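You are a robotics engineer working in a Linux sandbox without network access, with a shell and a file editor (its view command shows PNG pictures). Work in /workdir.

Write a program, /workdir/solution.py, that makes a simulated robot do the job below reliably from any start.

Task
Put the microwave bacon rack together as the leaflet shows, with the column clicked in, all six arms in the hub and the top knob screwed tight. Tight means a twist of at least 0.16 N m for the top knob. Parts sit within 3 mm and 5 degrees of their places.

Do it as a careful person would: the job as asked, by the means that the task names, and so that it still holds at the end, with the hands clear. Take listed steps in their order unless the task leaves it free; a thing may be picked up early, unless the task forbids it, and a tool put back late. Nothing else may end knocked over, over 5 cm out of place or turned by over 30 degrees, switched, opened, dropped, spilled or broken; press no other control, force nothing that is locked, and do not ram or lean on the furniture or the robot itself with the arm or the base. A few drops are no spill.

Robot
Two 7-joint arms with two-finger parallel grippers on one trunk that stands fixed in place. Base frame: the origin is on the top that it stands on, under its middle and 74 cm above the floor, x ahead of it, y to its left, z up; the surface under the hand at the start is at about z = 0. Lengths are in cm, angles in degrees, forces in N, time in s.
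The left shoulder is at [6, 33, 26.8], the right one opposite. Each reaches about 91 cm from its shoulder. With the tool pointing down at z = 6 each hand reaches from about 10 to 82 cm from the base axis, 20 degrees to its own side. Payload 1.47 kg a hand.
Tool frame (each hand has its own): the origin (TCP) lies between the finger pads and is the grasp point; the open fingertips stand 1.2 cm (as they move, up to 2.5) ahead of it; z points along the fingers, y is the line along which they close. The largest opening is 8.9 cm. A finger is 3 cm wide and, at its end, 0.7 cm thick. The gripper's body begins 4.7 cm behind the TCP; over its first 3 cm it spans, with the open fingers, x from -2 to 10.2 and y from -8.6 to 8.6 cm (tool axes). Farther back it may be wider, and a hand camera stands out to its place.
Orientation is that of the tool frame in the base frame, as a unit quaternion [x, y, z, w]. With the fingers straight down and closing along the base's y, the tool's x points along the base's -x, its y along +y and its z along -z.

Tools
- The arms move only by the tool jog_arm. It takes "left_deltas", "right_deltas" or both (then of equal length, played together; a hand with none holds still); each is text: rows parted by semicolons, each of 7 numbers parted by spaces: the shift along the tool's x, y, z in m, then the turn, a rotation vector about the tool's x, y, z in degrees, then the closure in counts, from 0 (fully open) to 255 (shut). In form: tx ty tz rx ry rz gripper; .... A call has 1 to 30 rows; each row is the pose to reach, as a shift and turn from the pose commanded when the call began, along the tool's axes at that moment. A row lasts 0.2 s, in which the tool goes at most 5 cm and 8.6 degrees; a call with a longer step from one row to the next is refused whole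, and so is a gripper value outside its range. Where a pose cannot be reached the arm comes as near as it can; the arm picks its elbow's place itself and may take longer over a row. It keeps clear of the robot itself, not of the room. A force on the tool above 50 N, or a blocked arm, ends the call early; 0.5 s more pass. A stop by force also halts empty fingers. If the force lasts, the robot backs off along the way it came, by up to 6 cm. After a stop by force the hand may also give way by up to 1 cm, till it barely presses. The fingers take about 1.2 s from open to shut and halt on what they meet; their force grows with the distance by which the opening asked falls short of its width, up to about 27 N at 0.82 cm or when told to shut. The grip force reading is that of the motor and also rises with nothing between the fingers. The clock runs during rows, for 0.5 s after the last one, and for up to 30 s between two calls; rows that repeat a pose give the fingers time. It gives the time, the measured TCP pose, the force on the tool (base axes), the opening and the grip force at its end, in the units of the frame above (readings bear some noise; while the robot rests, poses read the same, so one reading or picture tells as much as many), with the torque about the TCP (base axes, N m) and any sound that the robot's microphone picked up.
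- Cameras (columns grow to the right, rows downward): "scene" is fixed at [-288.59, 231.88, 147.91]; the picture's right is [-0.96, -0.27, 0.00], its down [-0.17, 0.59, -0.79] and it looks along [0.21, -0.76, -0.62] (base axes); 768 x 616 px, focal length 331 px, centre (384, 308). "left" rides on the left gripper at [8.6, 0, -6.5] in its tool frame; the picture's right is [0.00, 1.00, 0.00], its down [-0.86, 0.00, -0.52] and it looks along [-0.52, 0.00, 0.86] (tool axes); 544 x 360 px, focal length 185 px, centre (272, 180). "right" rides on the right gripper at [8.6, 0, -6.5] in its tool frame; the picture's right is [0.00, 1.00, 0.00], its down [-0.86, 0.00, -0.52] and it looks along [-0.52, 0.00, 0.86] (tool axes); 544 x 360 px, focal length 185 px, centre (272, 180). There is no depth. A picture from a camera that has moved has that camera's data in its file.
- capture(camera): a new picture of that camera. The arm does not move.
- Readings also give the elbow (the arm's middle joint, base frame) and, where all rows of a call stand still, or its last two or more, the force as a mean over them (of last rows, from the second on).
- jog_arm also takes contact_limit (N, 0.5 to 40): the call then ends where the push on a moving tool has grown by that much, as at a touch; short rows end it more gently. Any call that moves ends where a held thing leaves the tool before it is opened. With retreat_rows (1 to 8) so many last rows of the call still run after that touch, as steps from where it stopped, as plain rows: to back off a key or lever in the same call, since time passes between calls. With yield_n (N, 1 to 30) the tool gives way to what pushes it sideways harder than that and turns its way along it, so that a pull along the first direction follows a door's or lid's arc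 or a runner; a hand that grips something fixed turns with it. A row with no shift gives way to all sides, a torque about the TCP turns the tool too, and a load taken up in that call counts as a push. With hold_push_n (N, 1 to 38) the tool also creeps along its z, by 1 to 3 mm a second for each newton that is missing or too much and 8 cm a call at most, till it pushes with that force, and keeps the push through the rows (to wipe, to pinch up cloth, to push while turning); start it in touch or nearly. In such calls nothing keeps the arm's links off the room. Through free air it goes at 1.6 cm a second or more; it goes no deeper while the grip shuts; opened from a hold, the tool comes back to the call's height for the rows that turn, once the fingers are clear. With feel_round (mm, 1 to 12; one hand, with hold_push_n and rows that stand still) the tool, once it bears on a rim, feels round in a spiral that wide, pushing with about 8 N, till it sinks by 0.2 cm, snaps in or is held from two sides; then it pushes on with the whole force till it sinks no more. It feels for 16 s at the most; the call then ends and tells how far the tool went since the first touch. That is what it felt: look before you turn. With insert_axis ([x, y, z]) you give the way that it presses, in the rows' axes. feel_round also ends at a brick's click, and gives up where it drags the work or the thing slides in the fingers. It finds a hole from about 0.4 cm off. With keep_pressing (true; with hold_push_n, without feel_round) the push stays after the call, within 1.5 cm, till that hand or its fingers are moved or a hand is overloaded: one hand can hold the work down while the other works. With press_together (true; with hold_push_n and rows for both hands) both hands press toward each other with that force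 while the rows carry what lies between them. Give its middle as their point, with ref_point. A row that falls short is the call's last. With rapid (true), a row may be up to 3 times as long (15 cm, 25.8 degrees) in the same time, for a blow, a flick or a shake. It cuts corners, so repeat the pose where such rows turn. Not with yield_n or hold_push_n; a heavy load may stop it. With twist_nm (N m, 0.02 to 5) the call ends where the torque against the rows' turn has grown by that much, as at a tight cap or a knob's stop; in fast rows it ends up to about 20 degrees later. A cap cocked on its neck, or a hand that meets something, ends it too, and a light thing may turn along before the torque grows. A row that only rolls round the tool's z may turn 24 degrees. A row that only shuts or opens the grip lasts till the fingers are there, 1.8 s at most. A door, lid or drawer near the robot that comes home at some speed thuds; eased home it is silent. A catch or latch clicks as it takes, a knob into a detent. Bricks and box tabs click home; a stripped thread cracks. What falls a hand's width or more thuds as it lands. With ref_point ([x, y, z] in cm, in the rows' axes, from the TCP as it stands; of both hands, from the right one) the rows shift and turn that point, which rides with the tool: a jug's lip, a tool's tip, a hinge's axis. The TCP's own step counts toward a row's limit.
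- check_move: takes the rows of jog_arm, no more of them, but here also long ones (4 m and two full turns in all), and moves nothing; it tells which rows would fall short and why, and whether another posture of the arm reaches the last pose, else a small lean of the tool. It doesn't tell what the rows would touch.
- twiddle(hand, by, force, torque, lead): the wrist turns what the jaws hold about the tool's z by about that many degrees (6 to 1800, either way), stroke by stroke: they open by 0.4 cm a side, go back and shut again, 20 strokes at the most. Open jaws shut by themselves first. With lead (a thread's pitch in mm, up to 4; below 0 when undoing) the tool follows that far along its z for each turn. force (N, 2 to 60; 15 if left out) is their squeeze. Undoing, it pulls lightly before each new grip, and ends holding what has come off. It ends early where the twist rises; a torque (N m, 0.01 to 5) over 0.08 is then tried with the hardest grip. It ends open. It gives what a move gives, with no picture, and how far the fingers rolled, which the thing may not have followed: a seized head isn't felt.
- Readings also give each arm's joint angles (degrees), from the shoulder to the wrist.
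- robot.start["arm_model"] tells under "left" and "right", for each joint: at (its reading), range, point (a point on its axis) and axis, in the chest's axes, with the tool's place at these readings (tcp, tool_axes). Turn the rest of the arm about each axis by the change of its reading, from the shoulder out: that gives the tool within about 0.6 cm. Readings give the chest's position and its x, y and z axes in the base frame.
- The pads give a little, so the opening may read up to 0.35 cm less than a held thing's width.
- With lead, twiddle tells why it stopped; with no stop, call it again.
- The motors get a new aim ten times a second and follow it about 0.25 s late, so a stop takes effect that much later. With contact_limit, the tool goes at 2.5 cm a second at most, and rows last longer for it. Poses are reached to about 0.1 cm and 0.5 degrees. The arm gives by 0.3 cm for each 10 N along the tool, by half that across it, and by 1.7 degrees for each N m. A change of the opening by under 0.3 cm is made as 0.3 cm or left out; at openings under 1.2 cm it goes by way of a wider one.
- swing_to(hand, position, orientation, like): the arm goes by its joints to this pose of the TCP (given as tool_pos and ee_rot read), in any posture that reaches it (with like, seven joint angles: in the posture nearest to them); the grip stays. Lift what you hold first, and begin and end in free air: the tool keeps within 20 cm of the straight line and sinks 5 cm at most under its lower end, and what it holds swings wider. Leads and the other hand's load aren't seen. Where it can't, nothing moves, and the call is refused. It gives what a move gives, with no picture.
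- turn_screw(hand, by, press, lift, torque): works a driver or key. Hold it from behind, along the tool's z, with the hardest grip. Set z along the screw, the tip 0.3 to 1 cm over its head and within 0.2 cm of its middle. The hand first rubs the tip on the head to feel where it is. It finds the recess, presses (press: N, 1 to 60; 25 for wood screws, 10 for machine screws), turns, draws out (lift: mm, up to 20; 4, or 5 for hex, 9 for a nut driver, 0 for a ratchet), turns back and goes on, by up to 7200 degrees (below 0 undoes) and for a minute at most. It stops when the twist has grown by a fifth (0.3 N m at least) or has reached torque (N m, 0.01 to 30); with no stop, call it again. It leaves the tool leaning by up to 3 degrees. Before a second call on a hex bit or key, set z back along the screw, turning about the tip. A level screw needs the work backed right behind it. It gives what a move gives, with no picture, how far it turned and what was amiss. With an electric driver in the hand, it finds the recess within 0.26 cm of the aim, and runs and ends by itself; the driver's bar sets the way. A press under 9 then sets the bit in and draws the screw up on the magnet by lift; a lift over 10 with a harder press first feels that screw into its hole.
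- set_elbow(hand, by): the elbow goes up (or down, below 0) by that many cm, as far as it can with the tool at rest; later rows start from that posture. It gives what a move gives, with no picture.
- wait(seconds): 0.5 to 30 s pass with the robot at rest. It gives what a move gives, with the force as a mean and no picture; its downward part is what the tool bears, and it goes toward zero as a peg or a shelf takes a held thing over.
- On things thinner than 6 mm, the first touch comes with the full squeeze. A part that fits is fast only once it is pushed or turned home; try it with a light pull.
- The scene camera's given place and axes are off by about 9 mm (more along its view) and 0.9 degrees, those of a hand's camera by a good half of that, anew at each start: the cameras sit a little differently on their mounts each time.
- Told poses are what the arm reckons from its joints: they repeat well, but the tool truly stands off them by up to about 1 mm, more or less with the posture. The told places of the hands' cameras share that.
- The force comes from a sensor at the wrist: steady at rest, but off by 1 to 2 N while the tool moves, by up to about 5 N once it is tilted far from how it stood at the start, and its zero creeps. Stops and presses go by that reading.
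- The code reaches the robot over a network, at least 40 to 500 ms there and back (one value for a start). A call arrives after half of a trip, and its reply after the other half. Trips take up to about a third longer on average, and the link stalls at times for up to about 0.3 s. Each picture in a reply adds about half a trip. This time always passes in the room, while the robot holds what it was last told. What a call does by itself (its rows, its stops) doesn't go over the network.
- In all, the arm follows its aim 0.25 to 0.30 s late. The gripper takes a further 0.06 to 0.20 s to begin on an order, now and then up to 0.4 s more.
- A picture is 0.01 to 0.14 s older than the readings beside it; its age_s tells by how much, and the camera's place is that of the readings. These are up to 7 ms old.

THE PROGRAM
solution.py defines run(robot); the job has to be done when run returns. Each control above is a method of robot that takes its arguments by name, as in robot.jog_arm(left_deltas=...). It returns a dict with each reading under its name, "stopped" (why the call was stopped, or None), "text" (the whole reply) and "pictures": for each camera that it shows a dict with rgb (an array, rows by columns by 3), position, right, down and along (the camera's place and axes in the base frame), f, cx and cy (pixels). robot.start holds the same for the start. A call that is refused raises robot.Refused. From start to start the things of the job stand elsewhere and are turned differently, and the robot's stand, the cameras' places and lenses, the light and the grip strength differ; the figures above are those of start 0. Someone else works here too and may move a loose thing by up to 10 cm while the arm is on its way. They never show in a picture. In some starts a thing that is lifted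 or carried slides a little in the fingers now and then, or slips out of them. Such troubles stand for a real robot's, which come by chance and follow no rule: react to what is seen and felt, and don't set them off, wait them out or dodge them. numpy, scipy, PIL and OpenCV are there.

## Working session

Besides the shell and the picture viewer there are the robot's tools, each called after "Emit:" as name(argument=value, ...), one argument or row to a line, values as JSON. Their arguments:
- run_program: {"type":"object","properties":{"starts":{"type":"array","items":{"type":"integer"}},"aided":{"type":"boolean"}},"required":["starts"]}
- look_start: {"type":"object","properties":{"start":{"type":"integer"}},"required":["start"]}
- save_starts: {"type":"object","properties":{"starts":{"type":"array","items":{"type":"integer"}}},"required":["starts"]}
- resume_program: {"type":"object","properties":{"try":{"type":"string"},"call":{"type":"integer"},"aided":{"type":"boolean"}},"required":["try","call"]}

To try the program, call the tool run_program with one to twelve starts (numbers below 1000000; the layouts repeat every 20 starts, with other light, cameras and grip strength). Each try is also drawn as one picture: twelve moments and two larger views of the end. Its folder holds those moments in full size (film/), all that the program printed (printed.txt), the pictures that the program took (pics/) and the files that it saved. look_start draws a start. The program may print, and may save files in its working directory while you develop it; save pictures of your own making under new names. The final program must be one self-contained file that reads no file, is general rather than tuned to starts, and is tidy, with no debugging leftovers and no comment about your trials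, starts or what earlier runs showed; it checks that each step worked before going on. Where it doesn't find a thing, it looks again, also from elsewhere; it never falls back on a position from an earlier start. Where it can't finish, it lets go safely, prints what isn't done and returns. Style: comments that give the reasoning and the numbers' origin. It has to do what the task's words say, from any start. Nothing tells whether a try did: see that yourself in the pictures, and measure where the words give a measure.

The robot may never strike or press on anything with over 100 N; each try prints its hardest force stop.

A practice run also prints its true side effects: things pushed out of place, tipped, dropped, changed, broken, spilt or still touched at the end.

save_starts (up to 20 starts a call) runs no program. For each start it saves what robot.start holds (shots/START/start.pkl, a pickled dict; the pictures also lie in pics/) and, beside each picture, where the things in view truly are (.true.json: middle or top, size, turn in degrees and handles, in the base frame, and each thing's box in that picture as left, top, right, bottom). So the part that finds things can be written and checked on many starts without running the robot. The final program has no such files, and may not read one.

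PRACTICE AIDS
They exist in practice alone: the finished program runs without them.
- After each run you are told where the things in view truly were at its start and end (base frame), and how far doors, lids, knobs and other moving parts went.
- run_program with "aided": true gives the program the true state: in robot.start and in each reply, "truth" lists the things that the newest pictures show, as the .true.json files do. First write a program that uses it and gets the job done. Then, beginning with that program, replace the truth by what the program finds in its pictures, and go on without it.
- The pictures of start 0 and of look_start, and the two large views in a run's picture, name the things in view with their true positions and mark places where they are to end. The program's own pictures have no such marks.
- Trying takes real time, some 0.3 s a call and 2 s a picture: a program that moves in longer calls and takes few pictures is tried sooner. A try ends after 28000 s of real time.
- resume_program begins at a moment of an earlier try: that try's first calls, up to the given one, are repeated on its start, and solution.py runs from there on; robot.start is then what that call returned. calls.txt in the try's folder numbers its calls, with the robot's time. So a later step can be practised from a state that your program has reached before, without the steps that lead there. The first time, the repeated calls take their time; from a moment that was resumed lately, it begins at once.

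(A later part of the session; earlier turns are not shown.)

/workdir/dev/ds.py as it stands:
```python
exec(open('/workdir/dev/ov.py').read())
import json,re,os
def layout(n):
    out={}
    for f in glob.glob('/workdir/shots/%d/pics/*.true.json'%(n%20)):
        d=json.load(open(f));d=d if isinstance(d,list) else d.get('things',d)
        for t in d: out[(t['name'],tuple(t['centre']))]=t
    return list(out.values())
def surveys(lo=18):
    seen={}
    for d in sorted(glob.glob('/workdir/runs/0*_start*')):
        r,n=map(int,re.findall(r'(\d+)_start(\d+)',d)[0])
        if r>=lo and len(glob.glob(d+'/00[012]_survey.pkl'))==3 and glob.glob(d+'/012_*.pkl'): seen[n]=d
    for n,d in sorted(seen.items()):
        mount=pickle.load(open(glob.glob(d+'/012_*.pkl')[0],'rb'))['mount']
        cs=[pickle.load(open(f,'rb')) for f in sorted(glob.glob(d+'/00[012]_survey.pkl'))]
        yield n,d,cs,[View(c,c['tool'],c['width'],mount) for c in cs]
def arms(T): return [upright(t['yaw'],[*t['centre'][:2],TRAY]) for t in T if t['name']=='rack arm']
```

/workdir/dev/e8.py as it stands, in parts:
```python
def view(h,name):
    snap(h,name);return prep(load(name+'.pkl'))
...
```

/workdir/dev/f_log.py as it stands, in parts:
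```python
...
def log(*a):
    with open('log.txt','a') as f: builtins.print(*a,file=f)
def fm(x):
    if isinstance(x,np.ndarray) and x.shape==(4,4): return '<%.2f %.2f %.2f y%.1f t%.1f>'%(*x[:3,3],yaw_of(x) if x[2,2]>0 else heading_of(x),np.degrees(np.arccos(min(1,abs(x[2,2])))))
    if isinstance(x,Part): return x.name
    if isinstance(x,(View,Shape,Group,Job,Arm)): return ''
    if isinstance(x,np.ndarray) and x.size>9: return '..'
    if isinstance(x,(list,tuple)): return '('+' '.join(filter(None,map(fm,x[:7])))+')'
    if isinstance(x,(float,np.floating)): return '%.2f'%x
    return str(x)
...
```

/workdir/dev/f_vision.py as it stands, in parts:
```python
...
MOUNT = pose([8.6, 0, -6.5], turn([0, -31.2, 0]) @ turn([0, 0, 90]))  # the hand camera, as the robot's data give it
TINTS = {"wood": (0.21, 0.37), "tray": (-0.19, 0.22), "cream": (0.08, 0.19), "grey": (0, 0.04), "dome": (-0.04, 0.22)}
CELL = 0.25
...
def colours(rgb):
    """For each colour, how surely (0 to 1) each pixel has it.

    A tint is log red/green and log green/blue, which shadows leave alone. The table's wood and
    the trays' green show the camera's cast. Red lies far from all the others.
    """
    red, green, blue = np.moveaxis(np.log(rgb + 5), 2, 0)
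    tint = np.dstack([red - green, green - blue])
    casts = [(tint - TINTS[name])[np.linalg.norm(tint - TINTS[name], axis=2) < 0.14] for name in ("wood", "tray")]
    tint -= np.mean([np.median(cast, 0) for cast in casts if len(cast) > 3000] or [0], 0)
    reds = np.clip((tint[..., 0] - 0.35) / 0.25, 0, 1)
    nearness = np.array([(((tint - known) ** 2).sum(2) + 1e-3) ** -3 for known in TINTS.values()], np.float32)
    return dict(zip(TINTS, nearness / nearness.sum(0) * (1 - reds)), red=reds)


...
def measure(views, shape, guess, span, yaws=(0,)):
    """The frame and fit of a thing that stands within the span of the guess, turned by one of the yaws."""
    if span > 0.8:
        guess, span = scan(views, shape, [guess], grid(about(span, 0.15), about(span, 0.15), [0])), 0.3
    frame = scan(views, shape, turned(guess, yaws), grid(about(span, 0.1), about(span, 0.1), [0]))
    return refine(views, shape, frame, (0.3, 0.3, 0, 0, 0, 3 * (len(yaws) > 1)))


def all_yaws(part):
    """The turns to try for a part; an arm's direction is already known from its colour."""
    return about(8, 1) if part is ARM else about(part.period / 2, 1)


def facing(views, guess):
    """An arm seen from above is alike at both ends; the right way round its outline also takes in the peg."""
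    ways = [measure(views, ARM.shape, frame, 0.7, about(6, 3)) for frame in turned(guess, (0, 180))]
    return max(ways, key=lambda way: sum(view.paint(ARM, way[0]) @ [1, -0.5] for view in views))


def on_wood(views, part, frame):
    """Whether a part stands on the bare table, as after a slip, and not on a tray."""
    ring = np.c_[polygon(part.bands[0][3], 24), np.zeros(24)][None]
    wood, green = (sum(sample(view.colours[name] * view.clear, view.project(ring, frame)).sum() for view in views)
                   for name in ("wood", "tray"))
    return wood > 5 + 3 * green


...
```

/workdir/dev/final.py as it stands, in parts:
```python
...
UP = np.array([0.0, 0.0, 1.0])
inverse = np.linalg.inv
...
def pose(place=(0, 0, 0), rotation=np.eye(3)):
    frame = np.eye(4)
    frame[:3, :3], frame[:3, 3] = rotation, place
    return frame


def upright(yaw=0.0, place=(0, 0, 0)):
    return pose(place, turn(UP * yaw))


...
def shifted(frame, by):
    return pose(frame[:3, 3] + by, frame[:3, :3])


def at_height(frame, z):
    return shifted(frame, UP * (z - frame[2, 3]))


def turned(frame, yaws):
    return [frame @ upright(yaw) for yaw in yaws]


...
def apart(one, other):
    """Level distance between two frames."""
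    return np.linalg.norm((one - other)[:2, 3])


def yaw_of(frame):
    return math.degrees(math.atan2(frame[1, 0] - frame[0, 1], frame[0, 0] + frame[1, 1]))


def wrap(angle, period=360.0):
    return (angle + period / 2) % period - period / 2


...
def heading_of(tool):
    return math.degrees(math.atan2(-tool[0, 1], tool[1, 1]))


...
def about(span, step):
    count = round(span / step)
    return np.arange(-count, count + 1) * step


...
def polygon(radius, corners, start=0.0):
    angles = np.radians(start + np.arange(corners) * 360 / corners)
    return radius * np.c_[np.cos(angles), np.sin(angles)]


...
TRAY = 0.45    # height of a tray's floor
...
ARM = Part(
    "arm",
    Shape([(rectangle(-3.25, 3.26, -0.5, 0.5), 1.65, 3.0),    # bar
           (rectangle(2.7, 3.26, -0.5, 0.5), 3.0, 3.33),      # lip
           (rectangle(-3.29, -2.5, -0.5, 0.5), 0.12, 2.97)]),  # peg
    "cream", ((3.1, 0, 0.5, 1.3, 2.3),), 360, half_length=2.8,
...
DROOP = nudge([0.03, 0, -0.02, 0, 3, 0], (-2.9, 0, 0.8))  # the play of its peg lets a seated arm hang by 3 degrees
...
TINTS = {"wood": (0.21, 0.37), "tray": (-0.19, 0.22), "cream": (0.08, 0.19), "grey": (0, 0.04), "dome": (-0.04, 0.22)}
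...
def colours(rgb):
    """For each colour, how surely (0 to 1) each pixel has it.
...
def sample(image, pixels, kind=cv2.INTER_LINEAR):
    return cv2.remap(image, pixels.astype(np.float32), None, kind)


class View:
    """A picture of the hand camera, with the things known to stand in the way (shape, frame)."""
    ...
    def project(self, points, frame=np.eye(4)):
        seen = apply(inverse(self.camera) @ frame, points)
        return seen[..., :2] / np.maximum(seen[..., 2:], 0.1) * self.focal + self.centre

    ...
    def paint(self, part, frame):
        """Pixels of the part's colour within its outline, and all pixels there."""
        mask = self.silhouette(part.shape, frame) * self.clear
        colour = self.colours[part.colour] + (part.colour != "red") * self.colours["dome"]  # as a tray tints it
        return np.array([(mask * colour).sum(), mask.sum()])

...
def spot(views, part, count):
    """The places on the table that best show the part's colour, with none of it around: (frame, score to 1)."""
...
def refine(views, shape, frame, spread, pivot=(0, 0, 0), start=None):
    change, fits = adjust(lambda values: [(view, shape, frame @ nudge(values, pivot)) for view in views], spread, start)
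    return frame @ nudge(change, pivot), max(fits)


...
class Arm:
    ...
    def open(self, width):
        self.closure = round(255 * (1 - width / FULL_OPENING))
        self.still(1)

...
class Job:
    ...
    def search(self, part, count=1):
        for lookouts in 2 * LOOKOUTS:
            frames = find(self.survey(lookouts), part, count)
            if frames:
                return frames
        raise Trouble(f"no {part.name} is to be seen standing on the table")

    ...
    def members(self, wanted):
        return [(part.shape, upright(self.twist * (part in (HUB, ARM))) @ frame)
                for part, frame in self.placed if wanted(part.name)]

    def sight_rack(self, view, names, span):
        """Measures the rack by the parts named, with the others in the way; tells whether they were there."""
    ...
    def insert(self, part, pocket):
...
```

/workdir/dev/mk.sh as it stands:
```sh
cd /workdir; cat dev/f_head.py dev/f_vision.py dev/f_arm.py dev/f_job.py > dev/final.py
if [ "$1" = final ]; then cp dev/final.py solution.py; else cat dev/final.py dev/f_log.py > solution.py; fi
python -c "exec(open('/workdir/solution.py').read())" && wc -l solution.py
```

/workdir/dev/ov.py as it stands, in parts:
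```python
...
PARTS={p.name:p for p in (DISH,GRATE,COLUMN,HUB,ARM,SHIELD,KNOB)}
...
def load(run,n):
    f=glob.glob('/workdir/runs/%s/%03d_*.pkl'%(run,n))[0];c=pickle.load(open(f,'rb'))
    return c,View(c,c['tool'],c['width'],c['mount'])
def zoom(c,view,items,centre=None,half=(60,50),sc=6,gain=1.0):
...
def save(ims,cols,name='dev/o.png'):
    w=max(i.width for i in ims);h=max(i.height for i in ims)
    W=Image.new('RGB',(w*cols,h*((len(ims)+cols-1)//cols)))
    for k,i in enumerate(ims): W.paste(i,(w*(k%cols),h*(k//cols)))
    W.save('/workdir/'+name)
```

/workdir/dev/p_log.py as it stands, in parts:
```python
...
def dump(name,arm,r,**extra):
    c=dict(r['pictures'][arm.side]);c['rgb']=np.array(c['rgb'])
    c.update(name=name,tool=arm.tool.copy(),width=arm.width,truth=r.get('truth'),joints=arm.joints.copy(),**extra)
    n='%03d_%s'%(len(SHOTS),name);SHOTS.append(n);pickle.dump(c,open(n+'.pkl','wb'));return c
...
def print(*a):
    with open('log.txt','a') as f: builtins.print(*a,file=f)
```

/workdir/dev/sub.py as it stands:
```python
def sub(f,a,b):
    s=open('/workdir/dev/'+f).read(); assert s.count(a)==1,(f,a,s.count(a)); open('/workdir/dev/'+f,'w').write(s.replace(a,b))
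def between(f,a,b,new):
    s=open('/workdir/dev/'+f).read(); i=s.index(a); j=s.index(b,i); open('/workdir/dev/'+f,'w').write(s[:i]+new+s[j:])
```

```bash
cd /workdir && export OMP_NUM_THREADS=1 OPENBLAS_NUM_THREADS=1; cat > dev/s13.py <<'E'
exec(open('/workdir/dev/ds.py').read())
for n,d,cs,views in surveys():
    A=arms(layout(n))
    vals=[];cl=[];tr=[]
    for v in views:
        r,g,b=np.moveaxis(np.log(v.rgb+5),2,0)
        for a in A:
            p=v.project(np.array([[[x,0,3.0] for x in np.arange(-2.5,2.6,0.5)]]),a)
            ok=sample(v.clear,p)[0]>0.9
            vals+=list(sample(v.rgb,p)[0][ok]); cl+=list(np.array([sample(v.colours[k],p)[0] for k in ('cream','grey','dome','wood','tray')]).T[ok])
            p=v.project(np.array([[[x,2,0] for x in np.arange(-2.5,2.6,0.5)]]),a)
            ok=sample(v.clear,p)[0]>0.9
            tr+=list(sample(v.rgb,p)[0][ok])
    vals=np.array(vals);l=np.log(vals+5)
    sp=spot(views,ARM,9)
    sc=[(round(s,2),min(apart(f,a) for a in A)<1.5) for f,s in sp]
    print(n,len(A),'rgb',np.median(vals,0).round(),'max',np.percentile(vals,90,0).round(),'tray',np.median(tr,0).round(),'cls',np.mean(cl,0),' '.join('%.2f%s'%(s,'' if ok else 'x') for s,ok in sc))
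E
python dev/s13.py
```

```text
0 6 rgb [212. 190. 150.] max [228. 205. 166.] tray [ 95. 110.  80.] cls [0.98 0.01 0.01 0.   0.  ] 0.83 0.82 0.80 0.78 0.78 0.74 0.56x 0.53x 0.52x
21 3 rgb [169. 154. 126.] max [199. 184. 156.] tray [72. 88. 67.] cls [0.97 0.02 0.01 0.   0.  ] 0.85 0.85x 0.85 0.84x 0.84 0.80x 0.55x 0.50x 0.48x
22 5 rgb [198. 186. 162.] max [216. 204. 178.] tray [ 84. 107.  86.] cls [0.99 0.   0.   0.   0.  ] 0.81x 0.81 0.78 0.77 0.76 0.76 0.55x 0.52x 0.49x
23 4 rgb [176. 170. 144.] max [200. 195. 170.] tray [ 77. 103.  80.] cls [0.95 0.03 0.01 0.   0.  ] 0.75 0.74 0.74 0.72 0.71x 0.70x 0.51x 0.46x 0.43x
24 5 rgb [193. 172. 143.] max [215. 196. 164.] tray [ 84. 100.  75.] cls [0.99 0.01 0.01 0.   0.  ] 0.77 0.75 0.74 0.73 0.72x 0.72 0.49x 0.44x 0.44x
25 4 rgb [140. 122.  96.] max [164. 146. 118.] tray [55. 64. 48.] cls [1. 0. 0. 0. 0.] 0.83 0.82 0.80 0.80 0.80x 0.76x 0.51x 0.47x 0.45x
26 6 rgb [212. 196. 164.] max [234. 220. 185.] tray [ 92. 114.  86.] cls [0.97 0.02 0.01 0.   0.  ] 0.85 0.85 0.83 0.82 0.81 0.80 0.51x 0.50x 0.49x
27 4 rgb [207. 195. 175.] max [225. 214. 194.] tray [ 90. 114.  95.] cls [0.99 0.   0.   0.   0.  ] 0.85 0.85 0.84 0.84x 0.84x 0.83 0.56x 0.52x 0.50x
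28 4 rgb [199. 186. 160.] max [220. 208. 181.] tray [70. 89. 69.] cls [0.98 0.01 0.   0.   0.  ] 0.85 0.85 0.84 0.81x 0.80 0.70x 0.51x 0.51x 0.48x
29 4 rgb [157. 141. 109.] max [216. 198. 158.] tray [72. 87. 62.] cls [0.99 0.01 0.   0.   0.  ] 0.79x 0.78 0.77 0.75 0.74x 0.71 0.51x 0.49x 0.49x
30 6 rgb [162. 143. 111.] max [180. 162. 132.] tray [59. 67. 47.] cls [0.95 0.04 0.01 0.   0.  ] 0.84 0.80 0.78 0.78 0.77 0.64 0.54x 0.54x 0.54x
31 4 rgb [158. 151. 132.] max [199. 190. 169.] tray [56. 73. 58.] cls [1. 0. 0. 0. 0.] 0.85x 0.85 0.85 0.84 0.81 0.76x 0.60x 0.58x 0.51x
32 5 rgb [203. 189. 163.] max [227. 213. 185.] tray [79. 97. 73.] cls [0.94 0.05 0.01 0.   0.  ] 0.85 0.84 0.84 0.80 0.80 0.74x 0.48x 0.47x 0.46x
33 6 rgb [207. 190. 168.] max [227. 210. 189.] tray [ 90. 111.  91.] cls [0.99 0.01 0.   0.   0.  ] 0.84 0.82 0.82 0.77 0.77 0.75 0.51x 0.50x 0.48x
34 5 rgb [187. 167. 130.] max [198. 180. 142.] tray [79. 94. 67.] cls [0.99 0.01 0.   0.   0.  ] 0.79 0.76 0.76x 0.71 0.71 0.68 0.54x 0.54x 0.51x
35 6 rgb [179. 160. 131.] max [208. 190. 159.] tray [79. 94. 72.] cls [0.99 0.   0.   0.   0.  ] 0.83 0.82 0.81 0.78 0.73 0.72 0.56x 0.51x 0.49x
36 5 rgb [190. 176. 151.] max [206. 192. 166.] tray [75. 93. 74.] cls [0.99 0.   0.   0.   0.  ] 0.84 0.81 0.80x 0.80 0.79 0.78 0.68x 0.58x 0.51x
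37 5 rgb [141. 133. 114.] max [207. 196. 173.] tray [59. 75. 61.] cls [1. 0. 0. 0. 0.] 0.83 0.83 0.83 0.83 0.81x 0.79 0.51x 0.51x 0.50x
38 6 rgb [213. 190. 155.] max [236. 216. 180.] tray [ 98. 117.  87.] cls [0.97 0.02 0.01 0.   0.  ] 0.82 0.82 0.81 0.81 0.81 0.78 0.58x 0.50x 0.48x
39 5 rgb [184. 169. 142.] max [223. 207. 178.] tray [76. 94. 73.] cls [0.99 0.   0.   0.   0.  ] 0.85 0.84 0.82 0.80 0.79 0.78x 0.51x 0.49x 0.48x
40 6 rgb [204. 179. 145.] max [227. 200. 165.] tray [ 84. 100.  75.] cls [1. 0. 0. 0. 0.] 0.82 0.79 0.78 0.78 0.76 0.75 0.52x 0.51x 0.51x
41 3 rgb [159. 152. 130.] max [198. 192. 169.] tray [68. 89. 72.] cls [0.99 0.   0.   0.   0.  ] 0.85 0.84 0.84x 0.84x 0.83 0.81x 0.62x 0.52x 0.47x
42 5 rgb [223. 221. 202.] max [244. 244. 225.] tray [100. 134. 114.] cls [0.97 0.01 0.03 0.   0.  ] 0.75 0.74x 0.72 0.71 0.71 0.69 0.45x 0.44x 0.43x
43 4 rgb [203. 196. 170.] max [239. 239. 225.] tray [104. 131. 107.] cls [0.71 0.25 0.04 0.   0.  ] 0.63 0.57x 0.55x 0.55 0.53 0.51 0.46x 0.46x 0.46x
44 5 rgb [214. 189. 154.] max [240. 215. 177.] tray [ 88. 104.  77.] cls [0.98 0.01 0.   0.   0.  ] 0.78 0.76 0.75 0.74 0.74 0.72x 0.52x 0.47x 0.46x
45 4 rgb [194. 184. 160.] max [212. 203. 178.] tray [73. 93. 72.] cls [0.94 0.05 0.01 0.   0.  ] 0.79 0.78 0.77 0.76x 0.75 0.74x 0.47x 0.44x 0.44x
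46 6 rgb [193. 186. 167.] max [209. 203. 183.] tray [65. 85. 70.] cls [0.99 0.   0.   0.   0.  ] 0.87 0.87 0.87 0.86 0.86 0.79 0.50x 0.49x 0.48x
47 4 rgb [204. 183. 147.] max [238. 219. 180.] tray [102. 120.  89.] cls [0.96 0.03 0.01 0.   0.  ] 0.79 0.77 0.75 0.74x 0.73 0.70x 0.52x 0.47x 0.46x
48 4 rgb [191. 168. 138.] max [219. 196. 164.] tray [78. 92. 68.] cls [0.99 0.01 0.   0.   0.  ] 0.86 0.86 0.86 0.84 0.82x 0.75x 0.51x 0.50x 0.49x
49 4 rgb [167. 148. 123.] max [234. 213. 183.] tray [82. 98. 76.] cls [0.99 0.01 0.   0.   0.  ] 0.84 0.83 0.83 0.82x 0.81x 0.80 0.59x 0.52x 0.50x
50 6 rgb [157. 136. 109.] max [178. 156. 128.] tray [69. 82. 60.] cls [1. 0. 0. 0. 0.] 0.87 0.87 0.87 0.86 0.85 0.80 0.55x 0.53x 0.51x
51 4 rgb [170. 162. 140.] max [209. 200. 175.] tray [61. 76. 58.] cls [0.98 0.01 0.   0.   0.  ] 0.77 0.76 0.76 0.75 0.74x 0.70x 0.54x 0.52x 0.47x
52 5 rgb [172. 153. 127.] max [207. 186. 159.] tray [71. 84. 64.] cls [0.99 0.01 0.   0.   0.  ] 0.84 0.84 0.83 0.83 0.83 0.81x 0.55x 0.50x 0.49x
53 6 rgb [143. 130. 107.] max [160. 147. 123.] tray [57. 70. 55.] cls [1. 0. 0. 0. 0.] 0.85 0.84 0.82 0.81 0.80 0.80 0.56x 0.55x 0.54x
54 5 rgb [191. 172. 143.] max [213. 194. 164.] tray [75. 91. 69.] cls [0.99 0.   0.   0.   0.  ] 0.80 0.79 0.76 0.75x 0.74 0.71 0.58x 0.56x 0.55x
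55 6 rgb [188. 172. 140.] max [212. 197. 164.] tray [ 81. 100.  75.] cls [1. 0. 0. 0. 0.] 0.83 0.82 0.80 0.78 0.73 0.71 0.53x 0.51x 0.51x
56 5 rgb [229. 224. 206.] max [250. 245. 227.] tray [111. 142. 117.] cls [0.69 0.28 0.02 0.   0.  ] 0.63 0.58x 0.56x 0.55 0.49x 0.48x 0.47x 0.46x 0.43
57 5 rgb [188. 171. 141.] max [224. 209. 175.] tray [ 84. 101.  75.] cls [0.96 0.03 0.01 0.   0.  ] 0.84 0.84 0.82 0.79 0.79 0.79x 0.54x 0.52x 0.51x
58 6 rgb [164. 151. 125.] max [184. 171. 146.] tray [57. 70. 53.] cls [0.98 0.01 0.01 0.   0.  ] 0.84 0.83 0.81 0.77 0.75 0.70 0.67x 0.60x 0.56x
59 5 rgb [182. 165. 142.] max [218. 201. 176.] tray [77. 92. 73.] cls [0.99 0.01 0.   0.   0.  ] 0.84 0.84 0.84 0.84 0.83 0.78x 0.49x 0.49x 0.49x
60 6 rgb [213. 190. 157.] max [228. 207. 173.] tray [ 87. 103.  78.] cls [0.97 0.02 0.01 0.   0.  ] 0.80 0.80 0.78 0.77 0.76 0.73 0.53x 0.53x 0.52x
```

```bash
cd /workdir && export OMP_NUM_THREADS=1 OPENBLAS_NUM_THREADS=1; python - <<'E'
exec(open('/workdir/dev/ds.py').read())
L={}
for n in range(20): L[n]={(t['name'],tuple(t['centre'])):t for t in layout(n)}
for n,d,cs,views in surveys():
    for c in cs:
        for t in c['truth'] or []: L[n%20].setdefault((t['name'],tuple(t['centre'])),t)
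out={}
for n in L:
    T=[]
    for t in L[n].values():
        if all(t['name']!=u['name'] or np.linalg.norm(np.subtract(t['centre'],u['centre']))>1 for u in T): T.append(t)
    out[n]=T
    print(n,len(T),sum(t['name']=='rack arm' for t in T),end=' | ')
pickle.dump(out,open('/workdir/dev/layouts.pkl','wb'))
E
python - <<'E'
import sys;sys.path.insert(0,'/workdir/dev')
from sub import *
between('ds.py','def layout','def surveys',"LAY=pickle.load(open('/workdir/dev/layouts.pkl','rb'))\ndef layout(n): return LAY[n%20]\n")
E
cat > dev/s14.py <<'E'
exec(open('/workdir/dev/ds.py').read())
rows=[];gr=[]
for n,d,cs,views in surveys():
    A=arms(layout(n));K=[t for t in layout(n) if t['name']=='top knob'][0]
    for v in views:
        r,g,b=np.moveaxis(np.log(v.rgb+5),2,0);tint=np.dstack([r-g,g-b])
        casts = [(tint - TINTS[name])[np.linalg.norm(tint - TINTS[name], axis=2) < 0.14] for name in ("wood", "tray")]
        tint -= np.mean([np.median(cast, 0) for cast in casts if len(cast) > 3000] or [0], 0)
        for a in A:
            p=v.project(np.array([[[x,0,3.0] for x in np.arange(-2.5,2.6,0.5)]]),a)
            ok=sample(v.clear,p)[0]>0.9
            rows+=list(np.c_[sample(v.rgb,p)[0],sample(tint,p)[0]][ok])
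        p=v.project(np.array([[[x,y,3.2] for x in(-.7,0,.7) for y in(-.7,0,.7)]]),pose([*K['centre'][:2],0]))
        ok=sample(v.clear,p)[0]>0.9
        gr+=list(np.c_[sample(v.rgb,p)[0],sample(tint,p)[0]][ok])
for name,rows in(('arm',np.array(rows)),('knob',np.array(gr))):
  for lo in range(40,260,10):
    s=rows[(rows[:,0]>=lo)&(rows[:,0]<lo+10)]
    if len(s)>5: print(name,lo,len(s),np.median(s[:,3:],0).round(3)*100,s[:,3:].std(0).round(3)*100)
E
python dev/s14.py
```

```text
0 15 6 | 1 16 6 | 2 16 6 | 3 16 6 | 4 15 6 | 5 15 6 | 6 15 6 | 7 15 6 | 8 16 6 | 9 16 6 | 10 16 6 | 11 16 6 | 12 16 6 | 13 16 6 | 14 16 6 | 15 16 6 | 16 15 6 | 17 16 6 | 18 15 6 | 19 16 6 | arm 90 30 [ 9.4 19.7] [0.8 1.3]
arm 100 85 [ 9.3 19. ] [1.2 1.5]
arm 110 144 [ 9.1 18.7] [1.  1.4]
arm 120 172 [ 8.6 18.2] [1.2 1.4]
arm 130 240 [ 8.3 17.6] [1.2 1.3]
arm 140 300 [ 8.1 17.4] [1.2 1.2]
arm 150 368 [ 7.7 17.2] [1.2 1.1]
arm 160 394 [ 7.3 16.6] [1.1 1.3]
arm 170 450 [ 6.8 16. ] [1.2 1.4]
arm 180 488 [ 7.  15.6] [1.4 1.4]
arm 190 605 [ 6.8 14.9] [1.3 1.3]
arm 200 610 [ 7.  14.7] [1.2 1.2]
arm 210 577 [ 6.6 14.3] [1.  1.1]
arm 220 471 [ 6.4 14.1] [1.1 1.2]
arm 230 241 [ 5.7 13.5] [1.2 1.7]
arm 240 101 [ 5.3 12.3] [1.4 1.8]
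arm 250 16 [ 5.2 10.9] [1.2 1.8]
knob 40 6 [-0.3  3.4] [1.3 1.5]
knob 50 43 [0.9 3. ] [1.3 1.8]
knob 60 55 [1.3 3.9] [1.9 2. ]
knob 70 74 [0.7 2.5] [1.5 1.6]
knob 80 176 [0.3 1.8] [1.5 1.6]
knob 90 191 [0.5 1.5] [1.3 1.8]
knob 100 85 [0.6 1. ] [1.5 1.6]
knob 110 63 [0.5 1.8] [1.5 1.4]
knob 120 27 [-0.6  2.7] [2.1 1.9]
knob 130 9 [0.9 3.3] [1.2 0.9]
knob 150 8 [-0.4  0.5] [3.  3.2]
```

```bash
cd /workdir && export OMP_NUM_THREADS=1 OPENBLAS_NUM_THREADS=1; cat > dev/s15.py <<'E'
exec(open('/workdir/dev/ds.py').read())
def tone(rgb): return np.log(rgb+5)+0.28*(rgb/255)**3
R={k:[] for k in('wood','tray','cream','grey','dome','red')}
for n,d,cs,views in surveys():
    T=layout(n);A=arms(T);g=lambda s:[t for t in T if s in t['name']][0]
    for v in views:
        r,gg,b=np.moveaxis(tone(v.rgb),2,0);tint=np.dstack([r-gg,gg-b])
        w=(v.colours['wood']>0.95)&(v.clear>0);t=(v.colours['tray']>0.95)&(v.clear>0)
        if w.sum()<3000 or t.sum()<3000: continue
        W,Tr=np.median(tint[w],0),np.median(tint[t],0)
        R['wood'].append([*W,np.median(v.rgb[w][:,0]),np.percentile(tint[w][:,0],99)]);R['tray'].append([*Tr,np.median(v.rgb[t][:,0]),0])
        tint=tint-(W+Tr)/2
        def add(k,p):
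            ok=sample(v.clear,p)[0]>0.9
            R[k]+=list(np.c_[sample(tint,p)[0],sample(v.rgb,p)[0][:,:2]][ok])
        for a in A: add('cream',v.project(np.array([[[x,0,3.0] for x in np.arange(-2.5,2.6,0.5)]]),a))
        add('grey',v.project(np.array([[[x,y,3.2] for x in(-.7,0,.7) for y in(-.7,0,.7)]]),pose([*g('knob')['centre'][:2],0])))
        add('dome',v.project(np.c_[polygon(5.5,12),np.full(12,3)][None],pose([*g('shield')['centre'][:2],0])))
        add('red',v.project(np.c_[polygon(1.3,12),np.full(12,4.6)][None],pose([*g('shield')['centre'][:2],0])))
mid=(np.median(R['wood'],0)[:2]+np.median(R['tray'],0)[:2])/2
for k in R:
    a=np.array(R[k])
    if k not in('wood','tray'): a[:,:2]+=mid
    print(k,len(a),np.median(a,0)*[100,100,1,1],a.std(0)*[100,100,1,1], a.max(0))
a=np.array(R['cream'])
for lo in range(90,260,20):
    s=a[(a[:,2]>=lo)&(a[:,2]<lo+20)];print(lo,(np.median(s[:,:2],0)+mid)*100)
E
python dev/s15.py
```

```text
wood 123 [ 27.39  41.85 173.31   0.33] [ 3.78  3.79 23.58  0.04] [  0.35   0.51 236.07   0.41]
tray 123 [-20.72  26.13 112.44   0.  ] [ 4.04  3.91 16.26  0.  ] [ -0.14   0.33 164.56   0.  ]
cream 5295 [ 11.14  20.63 189.41 175.14] [ 1.44  1.67 34.53 34.57] [  0.17   0.27 254.29 251.61]
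grey 738 [ 1.78  2.95 90.85 90.65] [ 1.65  1.92 19.04 19.89] [  0.06   0.11 157.73 175.39]
dome 1254 [ -3.05  23.97 117.47 122.11] [ 2.08  2.59 21.48 22.71] [  0.31   0.27 254.92 255.  ]
red 1180 [126.83  26.25 198.18  58.87] [16.03  5.51 28.54 18.7 ] [  1.8    0.44 254.48 146.38]
90 [11.65 22.45]
110 [11.36 22.05]
130 [11.12 21.27]
150 [10.89 21.16]
170 [10.7  20.55]
190 [11.32 20.29]
210 [11.56 20.36]
230 [10.87 19.98]
250 [10.1  15.01]
```

```bash
cd /workdir && export OMP_NUM_THREADS=1 OPENBLAS_NUM_THREADS=1; cp -r dev dev_bak1; python - <<'E'
import sys;sys.path.insert(0,'/workdir/dev')
from sub import *
sub('f_vision.py','TINTS = {"wood": (0.21, 0.37), "tray": (-0.19, 0.22), "cream": (0.08, 0.19), "grey": (0, 0.04), "dome": (-0.04, 0.22)}',
'TINTS = dict(wood=(0.27, 0.42), tray=(-0.21, 0.26), cream=(0.11, 0.21), grey=(0.02, 0.03), dome=(-0.03, 0.24))')
sub('f_vision.py','''    A tint is log red/green and log green/blue, which shadows leave alone. The table's wood and
    the trays' green show the camera's cast. Red lies far from all the others.
    """
    red, green, blue = np.moveaxis(np.log(rgb + 5), 2, 0)
''','''    A tint is log red/green and log green/blue, which shadows leave alone. The camera pales bright
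    colours, by 40 % near white; the cubic term undoes that. The table's wood and the trays' green
    show the camera's cast. Red lies far from all the others.
    """
    red, green, blue = np.moveaxis(np.log(rgb + 5) + 0.28 * (rgb / 255) ** 3, 2, 0)
''')
sub('f_vision.py','reds = np.clip((tint[..., 0] - 0.35) / 0.25, 0, 1)','reds = np.clip((tint[..., 0] - 0.42) / 0.27, 0, 1)')
E
sh dev/mk.sh; cat > dev/s16.py <<'E'
exec(open('/workdir/dev/ds.py').read())
NAMES={'grate':'round grate','column':'rack column','hub':'rack hub','arm':'rack arm','shield':'splatter shield','knob':'top knob','dish':'drip dish'}
def ground(views, part, frame):
    ring = np.c_[polygon(part.bands[0][3]+part.half_length, 24), np.zeros(24)][None]
    tot=sum(sample(view.clear, view.project(ring, frame)).sum() for view in views)+1
    return [sum(sample(view.colours[name] * view.clear, view.project(ring, frame)).sum() for view in views)/tot for name in ("wood", "tray")]
res=[]
for n,d,cs,views in surveys():
    if n%2!=int(sys.argv[1]): continue
    for part in PARTS.values():
        T=[upright(t['yaw'],[*t['centre'][:2],TRAY]) for t in layout(n) if t['name']==NAMES[part.name]]
        for frame,score in spot(views,part,len(T)+2):
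            if score<0.3: continue
            gr=ground(views,part,frame)
            frame = at_height(frame, 0) if on_wood(views, part, frame) else frame
            frame, fit = facing(views, frame) if part is ARM else measure(views, part.shape, frame, 0.8, all_yaws(part)[::3])
            t=min(T,key=lambda t:apart(t,frame))
            res.append((n,part.name,apart(t,frame),abs(wrap(yaw_of(t)-yaw_of(frame))),score,fit,*gr,*frame[:3,3]))
pickle.dump(res,open('/tmp/s16_%s.pkl'%sys.argv[1],'wb'))
E
cat > dev/s17.py <<'E'
import pickle,numpy as np
np.set_printoptions(precision=2,suppress=True,linewidth=190)
R=sum([pickle.load(open('/tmp/s16_%d.pkl'%k,'rb')) for k in(0,1)],[])
for p in('dish','grate','column','hub','arm','shield','knob'):
    a=np.array([(r[0],*r[2:]) for r in R if r[1]==p]);ok=a[:,1]<1.5;m=a[:,3]*a[:,4]
    print(p,'true',ok.sum(),'score',np.percentile(a[ok,3],[0,5,50]),'fit',np.percentile(a[ok,4],[0,5,50]),'merit',np.percentile(m[ok],[0,5,50]),'wood',np.percentile(a[ok,5],[0,50,100]),'tray',np.percentile(a[ok,6],[0,5,50]),'err',a[ok,1].max().round(2))
    if p=='arm': print('  flipped',a[ok&(a[:,2]>20)][:,[0,2,3,4,7,8]])
    for r in a[~ok][np.argsort(-m[~ok])[:6]]: print('   false',r,(r[3]*r[4]).round(2))
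E
time (python dev/s16.py 0 & python dev/s16.py 1; wait); python dev/s17.py
```

```text
1274 solution.py
dish true 41 score [0.85 0.88 0.92] fit [0.87 0.89 0.98] merit [0.8  0.82 0.89] wood [0.55 0.57 0.73] tray [0. 0. 0.] err 0.3
grate true 41 score [0.47 0.49 0.55] fit [0.62 0.64 0.81] merit [0.33 0.34 0.44] wood [0.   0.   0.02] tray [0.69 0.75 0.81] err 0.41
   false [ 56.    97.01  89.82   0.39   0.41   0.71   0.     4.98 -33.18   0.  ] 0.16
   false [ 42.    91.77  82.06   0.51   0.27   0.65   0.     4.93 -32.62   0.  ] 0.14
   false [ 43.    91.12  80.43   0.36   0.37   0.74   0.     4.28 -33.87   0.  ] 0.13
   false [58.    2.32 99.77  0.31  0.42  0.    0.61 33.86 58.08  0.45] 0.13
   false [36.    2.29 81.07  0.35  0.37  0.    0.59 33.81 58.68  0.45] 0.13
   false [ 21.    91.01  87.38   0.37   0.35   0.65   0.     4.68 -33.39   0.  ] 0.13
column true 41 score [0.59 0.62 0.68] fit [0.68 0.71 0.82] merit [0.43 0.48 0.55] wood [0.   0.   0.02] tray [0.68 0.68 0.72] err 0.31
   false [23.   23.04 91.75  0.39  0.56  0.56  0.   46.14 18.32  0.  ] 0.22
   false [ 25.    31.66 117.66   0.35   0.52   0.56   0.    41.42  14.1    0.  ] 0.18
   false [55.    1.55 62.71  0.39  0.44  0.    0.71 40.85 30.54  0.45] 0.17
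   false [56.   31.32 65.64  0.32  0.53  0.74  0.   47.32 13.32  0.  ] 0.17
   false [35.    1.63 58.13  0.36  0.45  0.    0.7  40.81 30.62  0.45] 0.16
   false [30.   23.69 83.89  0.37  0.43  0.52  0.   45.13 17.14  0.  ] 0.16
hub true 41 score [0.8  0.81 0.86] fit [0.75 0.77 0.9 ] merit [0.64 0.65 0.77] wood [0.01 0.02 0.05] tray [0.59 0.66 0.73] err 0.34
   false [25.   45.12 71.19  0.58  0.3   0.02  0.   21.35 -0.41  0.45] 0.18
   false [56.   45.9  69.5   0.56  0.31  0.03  0.   29.86 -1.19  0.45] 0.17
   false [28.   48.03 94.75  0.57  0.29  0.03  0.   26.86 -8.31  0.45] 0.17
   false [ 55.    45.59  81.25   0.59   0.28   0.     0.    30.94 -15.88   0.45] 0.16
   false [ 52.    47.14 111.1    0.58   0.27   0.01   0.    24.38  -8.33   0.45] 0.16
   false [27.   43.95 77.2   0.55  0.28  0.03  0.   32.94 -2.39  0.45] 0.15
arm true 250 score [0.47 0.57 0.8 ] fit [0.44 0.75 0.88] merit [0.23 0.49 0.7 ] wood [0.   0.   0.24] tray [0.32 0.39 0.51] err 1.5
  flipped [[ 46.   179.55   0.53   0.57  40.37 -14.65]]
   false [ 49.     1.64 179.43   0.54   0.9    0.21   0.55  38.19 -19.26   0.45] 0.49
   false [ 24.     2.66   0.26   0.49   0.92   0.44   0.28  43.22 -19.56   0.45] 0.45
   false [ 44.     2.67   0.5    0.47   0.94   0.4    0.29  43.32 -19.56   0.45] 0.44
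   false [ 54.    62.64 177.43   0.64   0.65   0.17   0.7   47.93  40.93   0.  ] 0.42
   false [ 27.     1.5  178.92   0.51   0.81   0.     0.55  36.64 -15.74   0.45] 0.41
   false [ 38.     1.82   0.03   0.58   0.69   0.21   0.31  38.13 -21.21   0.45] 0.4
shield true 41 score [0.86 0.86 0.89] fit [0.95 0.96 0.99] merit [0.85 0.86 0.88] wood [0.01 0.03 0.04] tray [0. 0. 0.] err 0.48
   false [56.   44.88 85.    0.81  0.69  0.03  0.51 31.69 44.07  0.45] 0.56
   false [ 47.    43.13 103.     0.84   0.63   0.02   0.48  31.62  41.18   0.45] 0.53
   false [53.   44.64 91.    0.83  0.6   0.03  0.49 30.69 38.42  0.45] 0.5
   false [31.   48.33 92.    0.84  0.58  0.04  0.49 27.05 39.03  0.45] 0.49
   false [43.   43.86 82.    0.82  0.59  0.03  0.52 25.96 38.86  0.45] 0.49
   false [22.   43.16 94.    0.8   0.6   0.02  0.45 31.42 39.29  0.45] 0.48
knob true 41 score [0.77 0.79 0.82] fit [0.74 0.78 0.88] merit [0.61 0.64 0.72] wood [0. 0. 0.] tray [0.76 0.76 0.78] err 0.39
   false [32.   14.17 87.    0.46  0.64  0.    0.08 26.44 56.2   0.45] 0.3
   false [21.   13.66 90.    0.48  0.6   0.    0.06 27.1  56.95  0.45] 0.29
   false [50.   13.57 90.    0.51  0.57  0.    0.02 27.42 56.55  0.45] 0.29
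   false [31.   13.96 90.    0.47  0.61  0.    0.04 28.22 56.02  0.45] 0.29
   false [41.   13.7  90.    0.5   0.57  0.    0.05 27.44 56.7   0.45] 0.29
   false [ 48.    75.67  90.     0.47   0.61   0.56   0.     4.82 -27.96   0.  ] 0.28
real	2m24.582s
user	4m39.937s
sys	0m0.768s
```

```bash
cd /workdir && export OMP_NUM_THREADS=1 OPENBLAS_NUM_THREADS=1; python - <<'E'
import pickle,numpy as np
np.set_printoptions(precision=2,suppress=True,linewidth=190)
R=sum([pickle.load(open('/tmp/s16_%d.pkl'%k,'rb')) for k in(0,1)],[])
a=np.array([(r[0],*r[2:]) for r in R if r[1]=='arm']);m=a[:,3]*a[:,4]
f=a[:,1]>3
for r in a[f][np.argsort(-m[f])[:14]]: print('   false',r,(r[3]*r[4]).round(2))
print(np.sort(m[a[:,1]<0.7])[:10],(a[:,1]<0.7).sum())
E
cat > dev/s18.py <<'E'
exec(open('/workdir/dev/ds.py').read())
res=[]
for d in sorted(glob.glob('/workdir/runs/02[4-7]_start*'))[int(sys.argv[1])::2]:
    n=int(d.split('start')[1]);A=arms(layout(n))
    for f in sorted(glob.glob(d+'/*_take.pkl')+glob.glob(d+'/*_sight.pkl')):
        c=pickle.load(open(f,'rb'))
        if abs(c['width']-2.4)>0.35: continue
        a=min(A,key=lambda a:apart(a@pose(ARM.pinch),c['tool']))
        if apart(a@pose(ARM.pinch),c['tool'])>(1 if c['tool'][2,3]<20 else 8): continue
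        v=View(c,c['tool'],c['width'],c['mount'])
        ways=[measure([v], ARM.shape, frame, 0.7, about(6, 3)) for frame in turned(a, (0, 180))]
        p=[v.paint(ARM,w[0]) for w in ways]
        res.append((n,int(f.split('/')[-1][:3]),c['tool'][2,3],abs(wrap(heading_of(c['tool'])-yaw_of(a))),ways[0][1],ways[1][1],p[0]@[1,-.5],p[1]@[1,-.5],p[0][0]/p[0][1],p[1][0]/p[1][1]))
pickle.dump(res,open('/tmp/s18_%s.pkl'%sys.argv[1],'wb'))
E
time (python dev/s18.py 0 & python dev/s18.py 1; wait); python - <<'E'
import pickle,numpy as np
np.set_printoptions(precision=2,suppress=True,linewidth=190)
a=np.array(sum([pickle.load(open('/tmp/s18_%d.pkl'%k,'rb')) for k in(0,1)],[]))
for name,s in(('high',a[:,2]>20),('hover',a[:,2]<20)):
    b=a[s];print(name,len(b),'fit diff',np.percentile(b[:,4]-b[:,5],[0,1,5,50]),'paint ratio',np.percentile(b[:,6]/b[:,7],[0,1,5,50]),'share',np.percentile(b[:,8],[0,1,50]),'fit',np.percentile(b[:,4],[0,1,50]))
print(a[a[:,3]>90])
E
```

```text
   false [ 54.    62.64 177.43   0.64   0.65   0.17   0.7   47.93  40.93   0.  ] 0.42
   false [28.   60.33 10.48  0.58  0.67  0.64  0.   47.05 39.35  0.  ] 0.39
   false [33.   52.7   2.9   0.57  0.63  0.9   0.   50.78 31.26  0.  ] 0.36
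   false [29.   60.44  8.14  0.56  0.64  0.62  0.   45.15 39.14  0.  ] 0.36
   false [34.   50.26  2.89  0.62  0.58  0.87  0.   49.18 28.41  0.  ] 0.36
   false [34.   47.86  2.16  0.59  0.58  0.87  0.   49.37 25.98  0.  ] 0.34
   false [ 58.    67.96 170.43   0.68   0.5    0.43   0.28  49.24  47.67   0.  ] 0.34
   false [ 50.    58.51 174.71   0.56   0.6    0.64   0.    45.57  37.3    0.  ] 0.33
   false [ 58.    66.49 170.34   0.61   0.54   0.42   0.28  49.25  46.18   0.  ] 0.33
   false [ 29.    27.88 173.78   0.65   0.49   0.8    0.    47.5    5.39   0.  ] 0.31
   false [ 39.    56.82 179.52   0.55   0.57   0.57   0.    45.67  36.37   0.  ] 0.31
   false [39.   44.98  0.33  0.52  0.57  0.57  0.   45.44 24.39  0.  ] 0.3
   false [ 37.    57.53 175.16   0.66   0.45   0.81   0.    47.47  31.21   0.  ] 0.3
   false [ 56.    28.99 169.43   0.58   0.51   0.79   0.    48.26  14.08   0.  ] 0.3
[0.32 0.41 0.43 0.43 0.44 0.48 0.48 0.48 0.5  0.53] 245
high 219 fit diff [-0.09 -0.08 -0.02  0.05] paint ratio [0.92 0.94 1.   1.05] share [0.62 0.76 0.99] fit [0.86 0.87 0.97]
hover 245 fit diff [-0.07 -0.05  0.01  0.09] paint ratio [1.03 1.04 1.05 1.08] share [0.95 0.96 0.99] fit [0.83 0.88 0.95]
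[[ 43.    59.    28.08 175.81   0.97   0.91 107.13  93.18   0.92   0.85]]
real	0m32.053s
user	0m58.079s
sys	0m2.105s
```

```bash
cd /workdir && export OMP_NUM_THREADS=1 OPENBLAS_NUM_THREADS=1; python - <<'E'
import glob,re,numpy as np
np.set_printoptions(precision=2,suppress=True,linewidth=190)
H={}
for d in sorted(glob.glob('runs/02[2-7]_start*')):
    for l in open(d+'/log.txt'):
        m=re.search(r'inspect \((\w+) (\d)\).*> (\S+)\) twist',l)
        if m:
            H.setdefault(m[1],[]).append(float(m[3]))
            if abs(float(m[3]))>0.22 and m[1]!='column': print(d,l.strip())
for k in H: print(k,len(H[k]),np.percentile(H[k],[0,1,5,50,95,99,100]))
E
grep -n -B12 -A3 'inspect (arm.*0.3[0-9])' runs/027_start59/log.txt | cut -c1-170
```

```text
runs/022_start21 inspect (arm 2)  -> (<32.75 24.76 13.81 y95.4 t3.0> -0.45) twist -3.4
runs/022_start21 inspect (arm 5)  -> (<33.70 15.10 13.84 y-84.0 t3.0> -0.42) twist -2.7
runs/022_start22 inspect (arm 3)  -> (<31.63 19.93 13.89 y179.8 t3.0> -0.37) twist -0.5
runs/022_start22 inspect (arm 4)  -> (<34.10 15.69 13.72 y-120.4 t3.0> -0.54) twist -0.7
runs/022_start22 inspect (arm 2)  -> (<34.13 24.11 13.75 y119.1 t3.0> -0.51) twist -1.1
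runs/022_start22 inspect (arm 5)  -> (<38.93 15.63 13.94 y-60.8 t3.0> -0.32) twist -1.0
runs/022_start23 inspect (arm 3)  -> (<26.98 22.24 13.87 y157.3 t3.0> -0.39) twist 0.3
runs/022_start23 inspect (arm 5)  -> (<32.17 15.70 13.85 y-80.7 t3.0> -0.41) twist 2.3
runs/022_start24 inspect (arm 1)  -> (<29.96 27.98 13.78 y44.3 t3.0> -0.48) twist 0.2
runs/022_start24 inspect (arm 4)  -> (<23.09 21.16 13.83 y-135.5 t3.0> -0.43) twist 0.4
runs/022_start24 inspect (arm 2)  -> (<25.29 29.20 13.81 y104.6 t3.0> -0.45) twist 0.5
runs/022_start26 inspect (arm 0)  -> (<41.34 21.92 13.89 y-10.2 t3.0> -0.37) twist 0.5
runs/022_start26 inspect (arm 1)  -> (<39.97 26.45 13.76 y47.2 t3.0> -0.49) twist -2.0
runs/022_start26 inspect (arm 4)  -> (<33.35 19.20 13.89 y-132.1 t3.0> -0.37) twist -1.3
runs/022_start26 inspect (arm 2)  -> (<35.16 27.51 13.78 y107.5 t3.0> -0.48) twist -1.7
runs/022_start26 inspect (arm 5)  -> (<38.16 18.28 13.84 y-71.7 t3.0> -0.42) twist -0.9
runs/022_start27 inspect (arm 4)  -> (<33.90 18.42 13.79 y-118.0 t3.0> -0.47) twist -0.8
runs/022_start27 inspect (arm 2)  -> (<33.68 26.91 13.80 y120.5 t3.0> -0.46) twist -2.3
runs/022_start27 inspect (arm 5)  -> (<38.76 18.58 13.87 y-58.8 t3.0> -0.39) twist -1.6
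runs/022_start28 inspect (arm 4)  -> (<25.69 20.25 13.86 y-149.7 t3.0> -0.40) twist 0.4
171-  measure <20.37 -19.60 0.45 y-91.1 t0.0> moved 0.05 0.0 fit 0.77
172- take (arm <20.44 -19.53 0.45 y-91.0 t0.0>)  -> None <20.42 -18.13 4.87 y-91.1 t0.2> F[-0.1 -0.1  0.4] T0.00 w1.00 
173-  pic 56
174-  in_hand (arm <-1.36 -0.02 4.35 y-0.0 t0.2>)  -> <-1.35 -0.02 4.39 y-0.0 t0.4> 
175-  measure <22.42 18.16 0.00 y18.9 t0.0> moved 0.06 0.1 fit 0.79
176-  pic 57
177-  in_hand (arm <-1.36 -0.02 4.35 y-0.0 t0.2>)  -> <-1.36 -0.02 4.41 y-0.0 t0.2> 
178-  measure <22.40 18.16 0.00 y18.7 t0.0> moved 0.01 -0.1 fit 0.71
179- line_up (arm 2)  -> <19.77 20.48 18.83 y138.4 t0.2> <19.77 20.51 22.08 y138.3 t0.1> F[-0.1  0.   0.3] T0.00 w1.00 
180- lower (<19.77 20.48 18.83 y138.4 t0.2>)  -> -0.02 <19.82 20.46 18.81 y138.3 t0.1> F[-0.3  0.1  1. ] T0.00 w1.00 STOP
181-  pic 58
182-  measure <22.43 18.13 0.00 y18.6 t0.0> moved 0.05 -0.1 fit 0.75
183: inspect (arm 2)  -> (<18.79 21.42 14.61 y138.3 t3.0> 0.35) twist -0.5
184-  pic 59
185-  measure <18.98 21.21 14.62 y138.1 t3.0> moved 0.28 -0.1 fit 0.82
186-  pic 60Traceback (most recent call last):
  File "<stdin>", line 5, in <module>
FileNotFoundError: [Errno 2] No such file or directory: 'runs/023_start25/log.txt'
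```

```bash
cd /workdir && export OMP_NUM_THREADS=1 OPENBLAS_NUM_THREADS=1; grep -n -B3 'inspect (arm.*0.3[0-9])' runs/027_start58/log.txt | cut -c1-170; cat > dev/s19.py <<'E'
exec(open('/workdir/dev/ds.py').read())
def mk(run,n,pocket):
    c,v=load(run,n);j=Job.__new__(Job);j.rack,j.twist=c['rack'],c['twist'];j.placed=[(PARTS[p],f) for p,f in c['placed']]
    j.sight_rack(v,ARM.meets,0.6)
    v.blockers += [(shape, j.rack @ frame) for shape, frame in j.members(lambda name: name == "column")]
    return c,v,j,j.seat(ARM,pocket)@DROOP
if __name__=='__main__':
  ims=[]
  for run,n,p in (('027_start59',58,2),('027_start58',int(sys.argv[1]),int(sys.argv[2]))):
    c,v,j,seat=mk(run,n,p)
    for z in(0,0.33):
        f,fit=refine([v],ARM.shape,shifted(seat,UP*z),(0.1,0.1,0.4,0,0,0));print(z,fm(inverse(seat)@f),fit)
        ims.append(zoom(c,v,[(ARM.shape,shifted(seat,UP*z))],half=(30,55),sc=7))
  save(ims,4)
E
```

```text
170- lower (<29.13 21.47 18.93 y-115.2 t0.3>)  -> -0.11 <29.13 21.37 18.82 y-115.0 t0.3> F[-0.7 -0.4  1.1] T0.01 w0.99 STOP
171-  pic 55
172-  measure <30.56 24.53 0.00 y4.5 t0.0> moved 0.01 0.2 fit 0.84
173: inspect (arm 4)  -> (<28.41 20.07 14.59 y-114.9 t3.0> 0.33) twist 0.8
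```

```bash
cd /workdir && export OMP_NUM_THREADS=1 OPENBLAS_NUM_THREADS=1; python dev/s19.py 55 4
```

```text
0 <0.02 -0.03 0.04 y-0.0 t0.0> 0.717968
0.33 <-0.01 -0.03 0.07 y-0.0 t0.0> 0.70453215
0 <0.06 -0.07 -0.01 y-0.0 t0.0> 0.99121124
0.33 <0.03 -0.07 0.02 y-0.0 t0.0> 0.98516226
```

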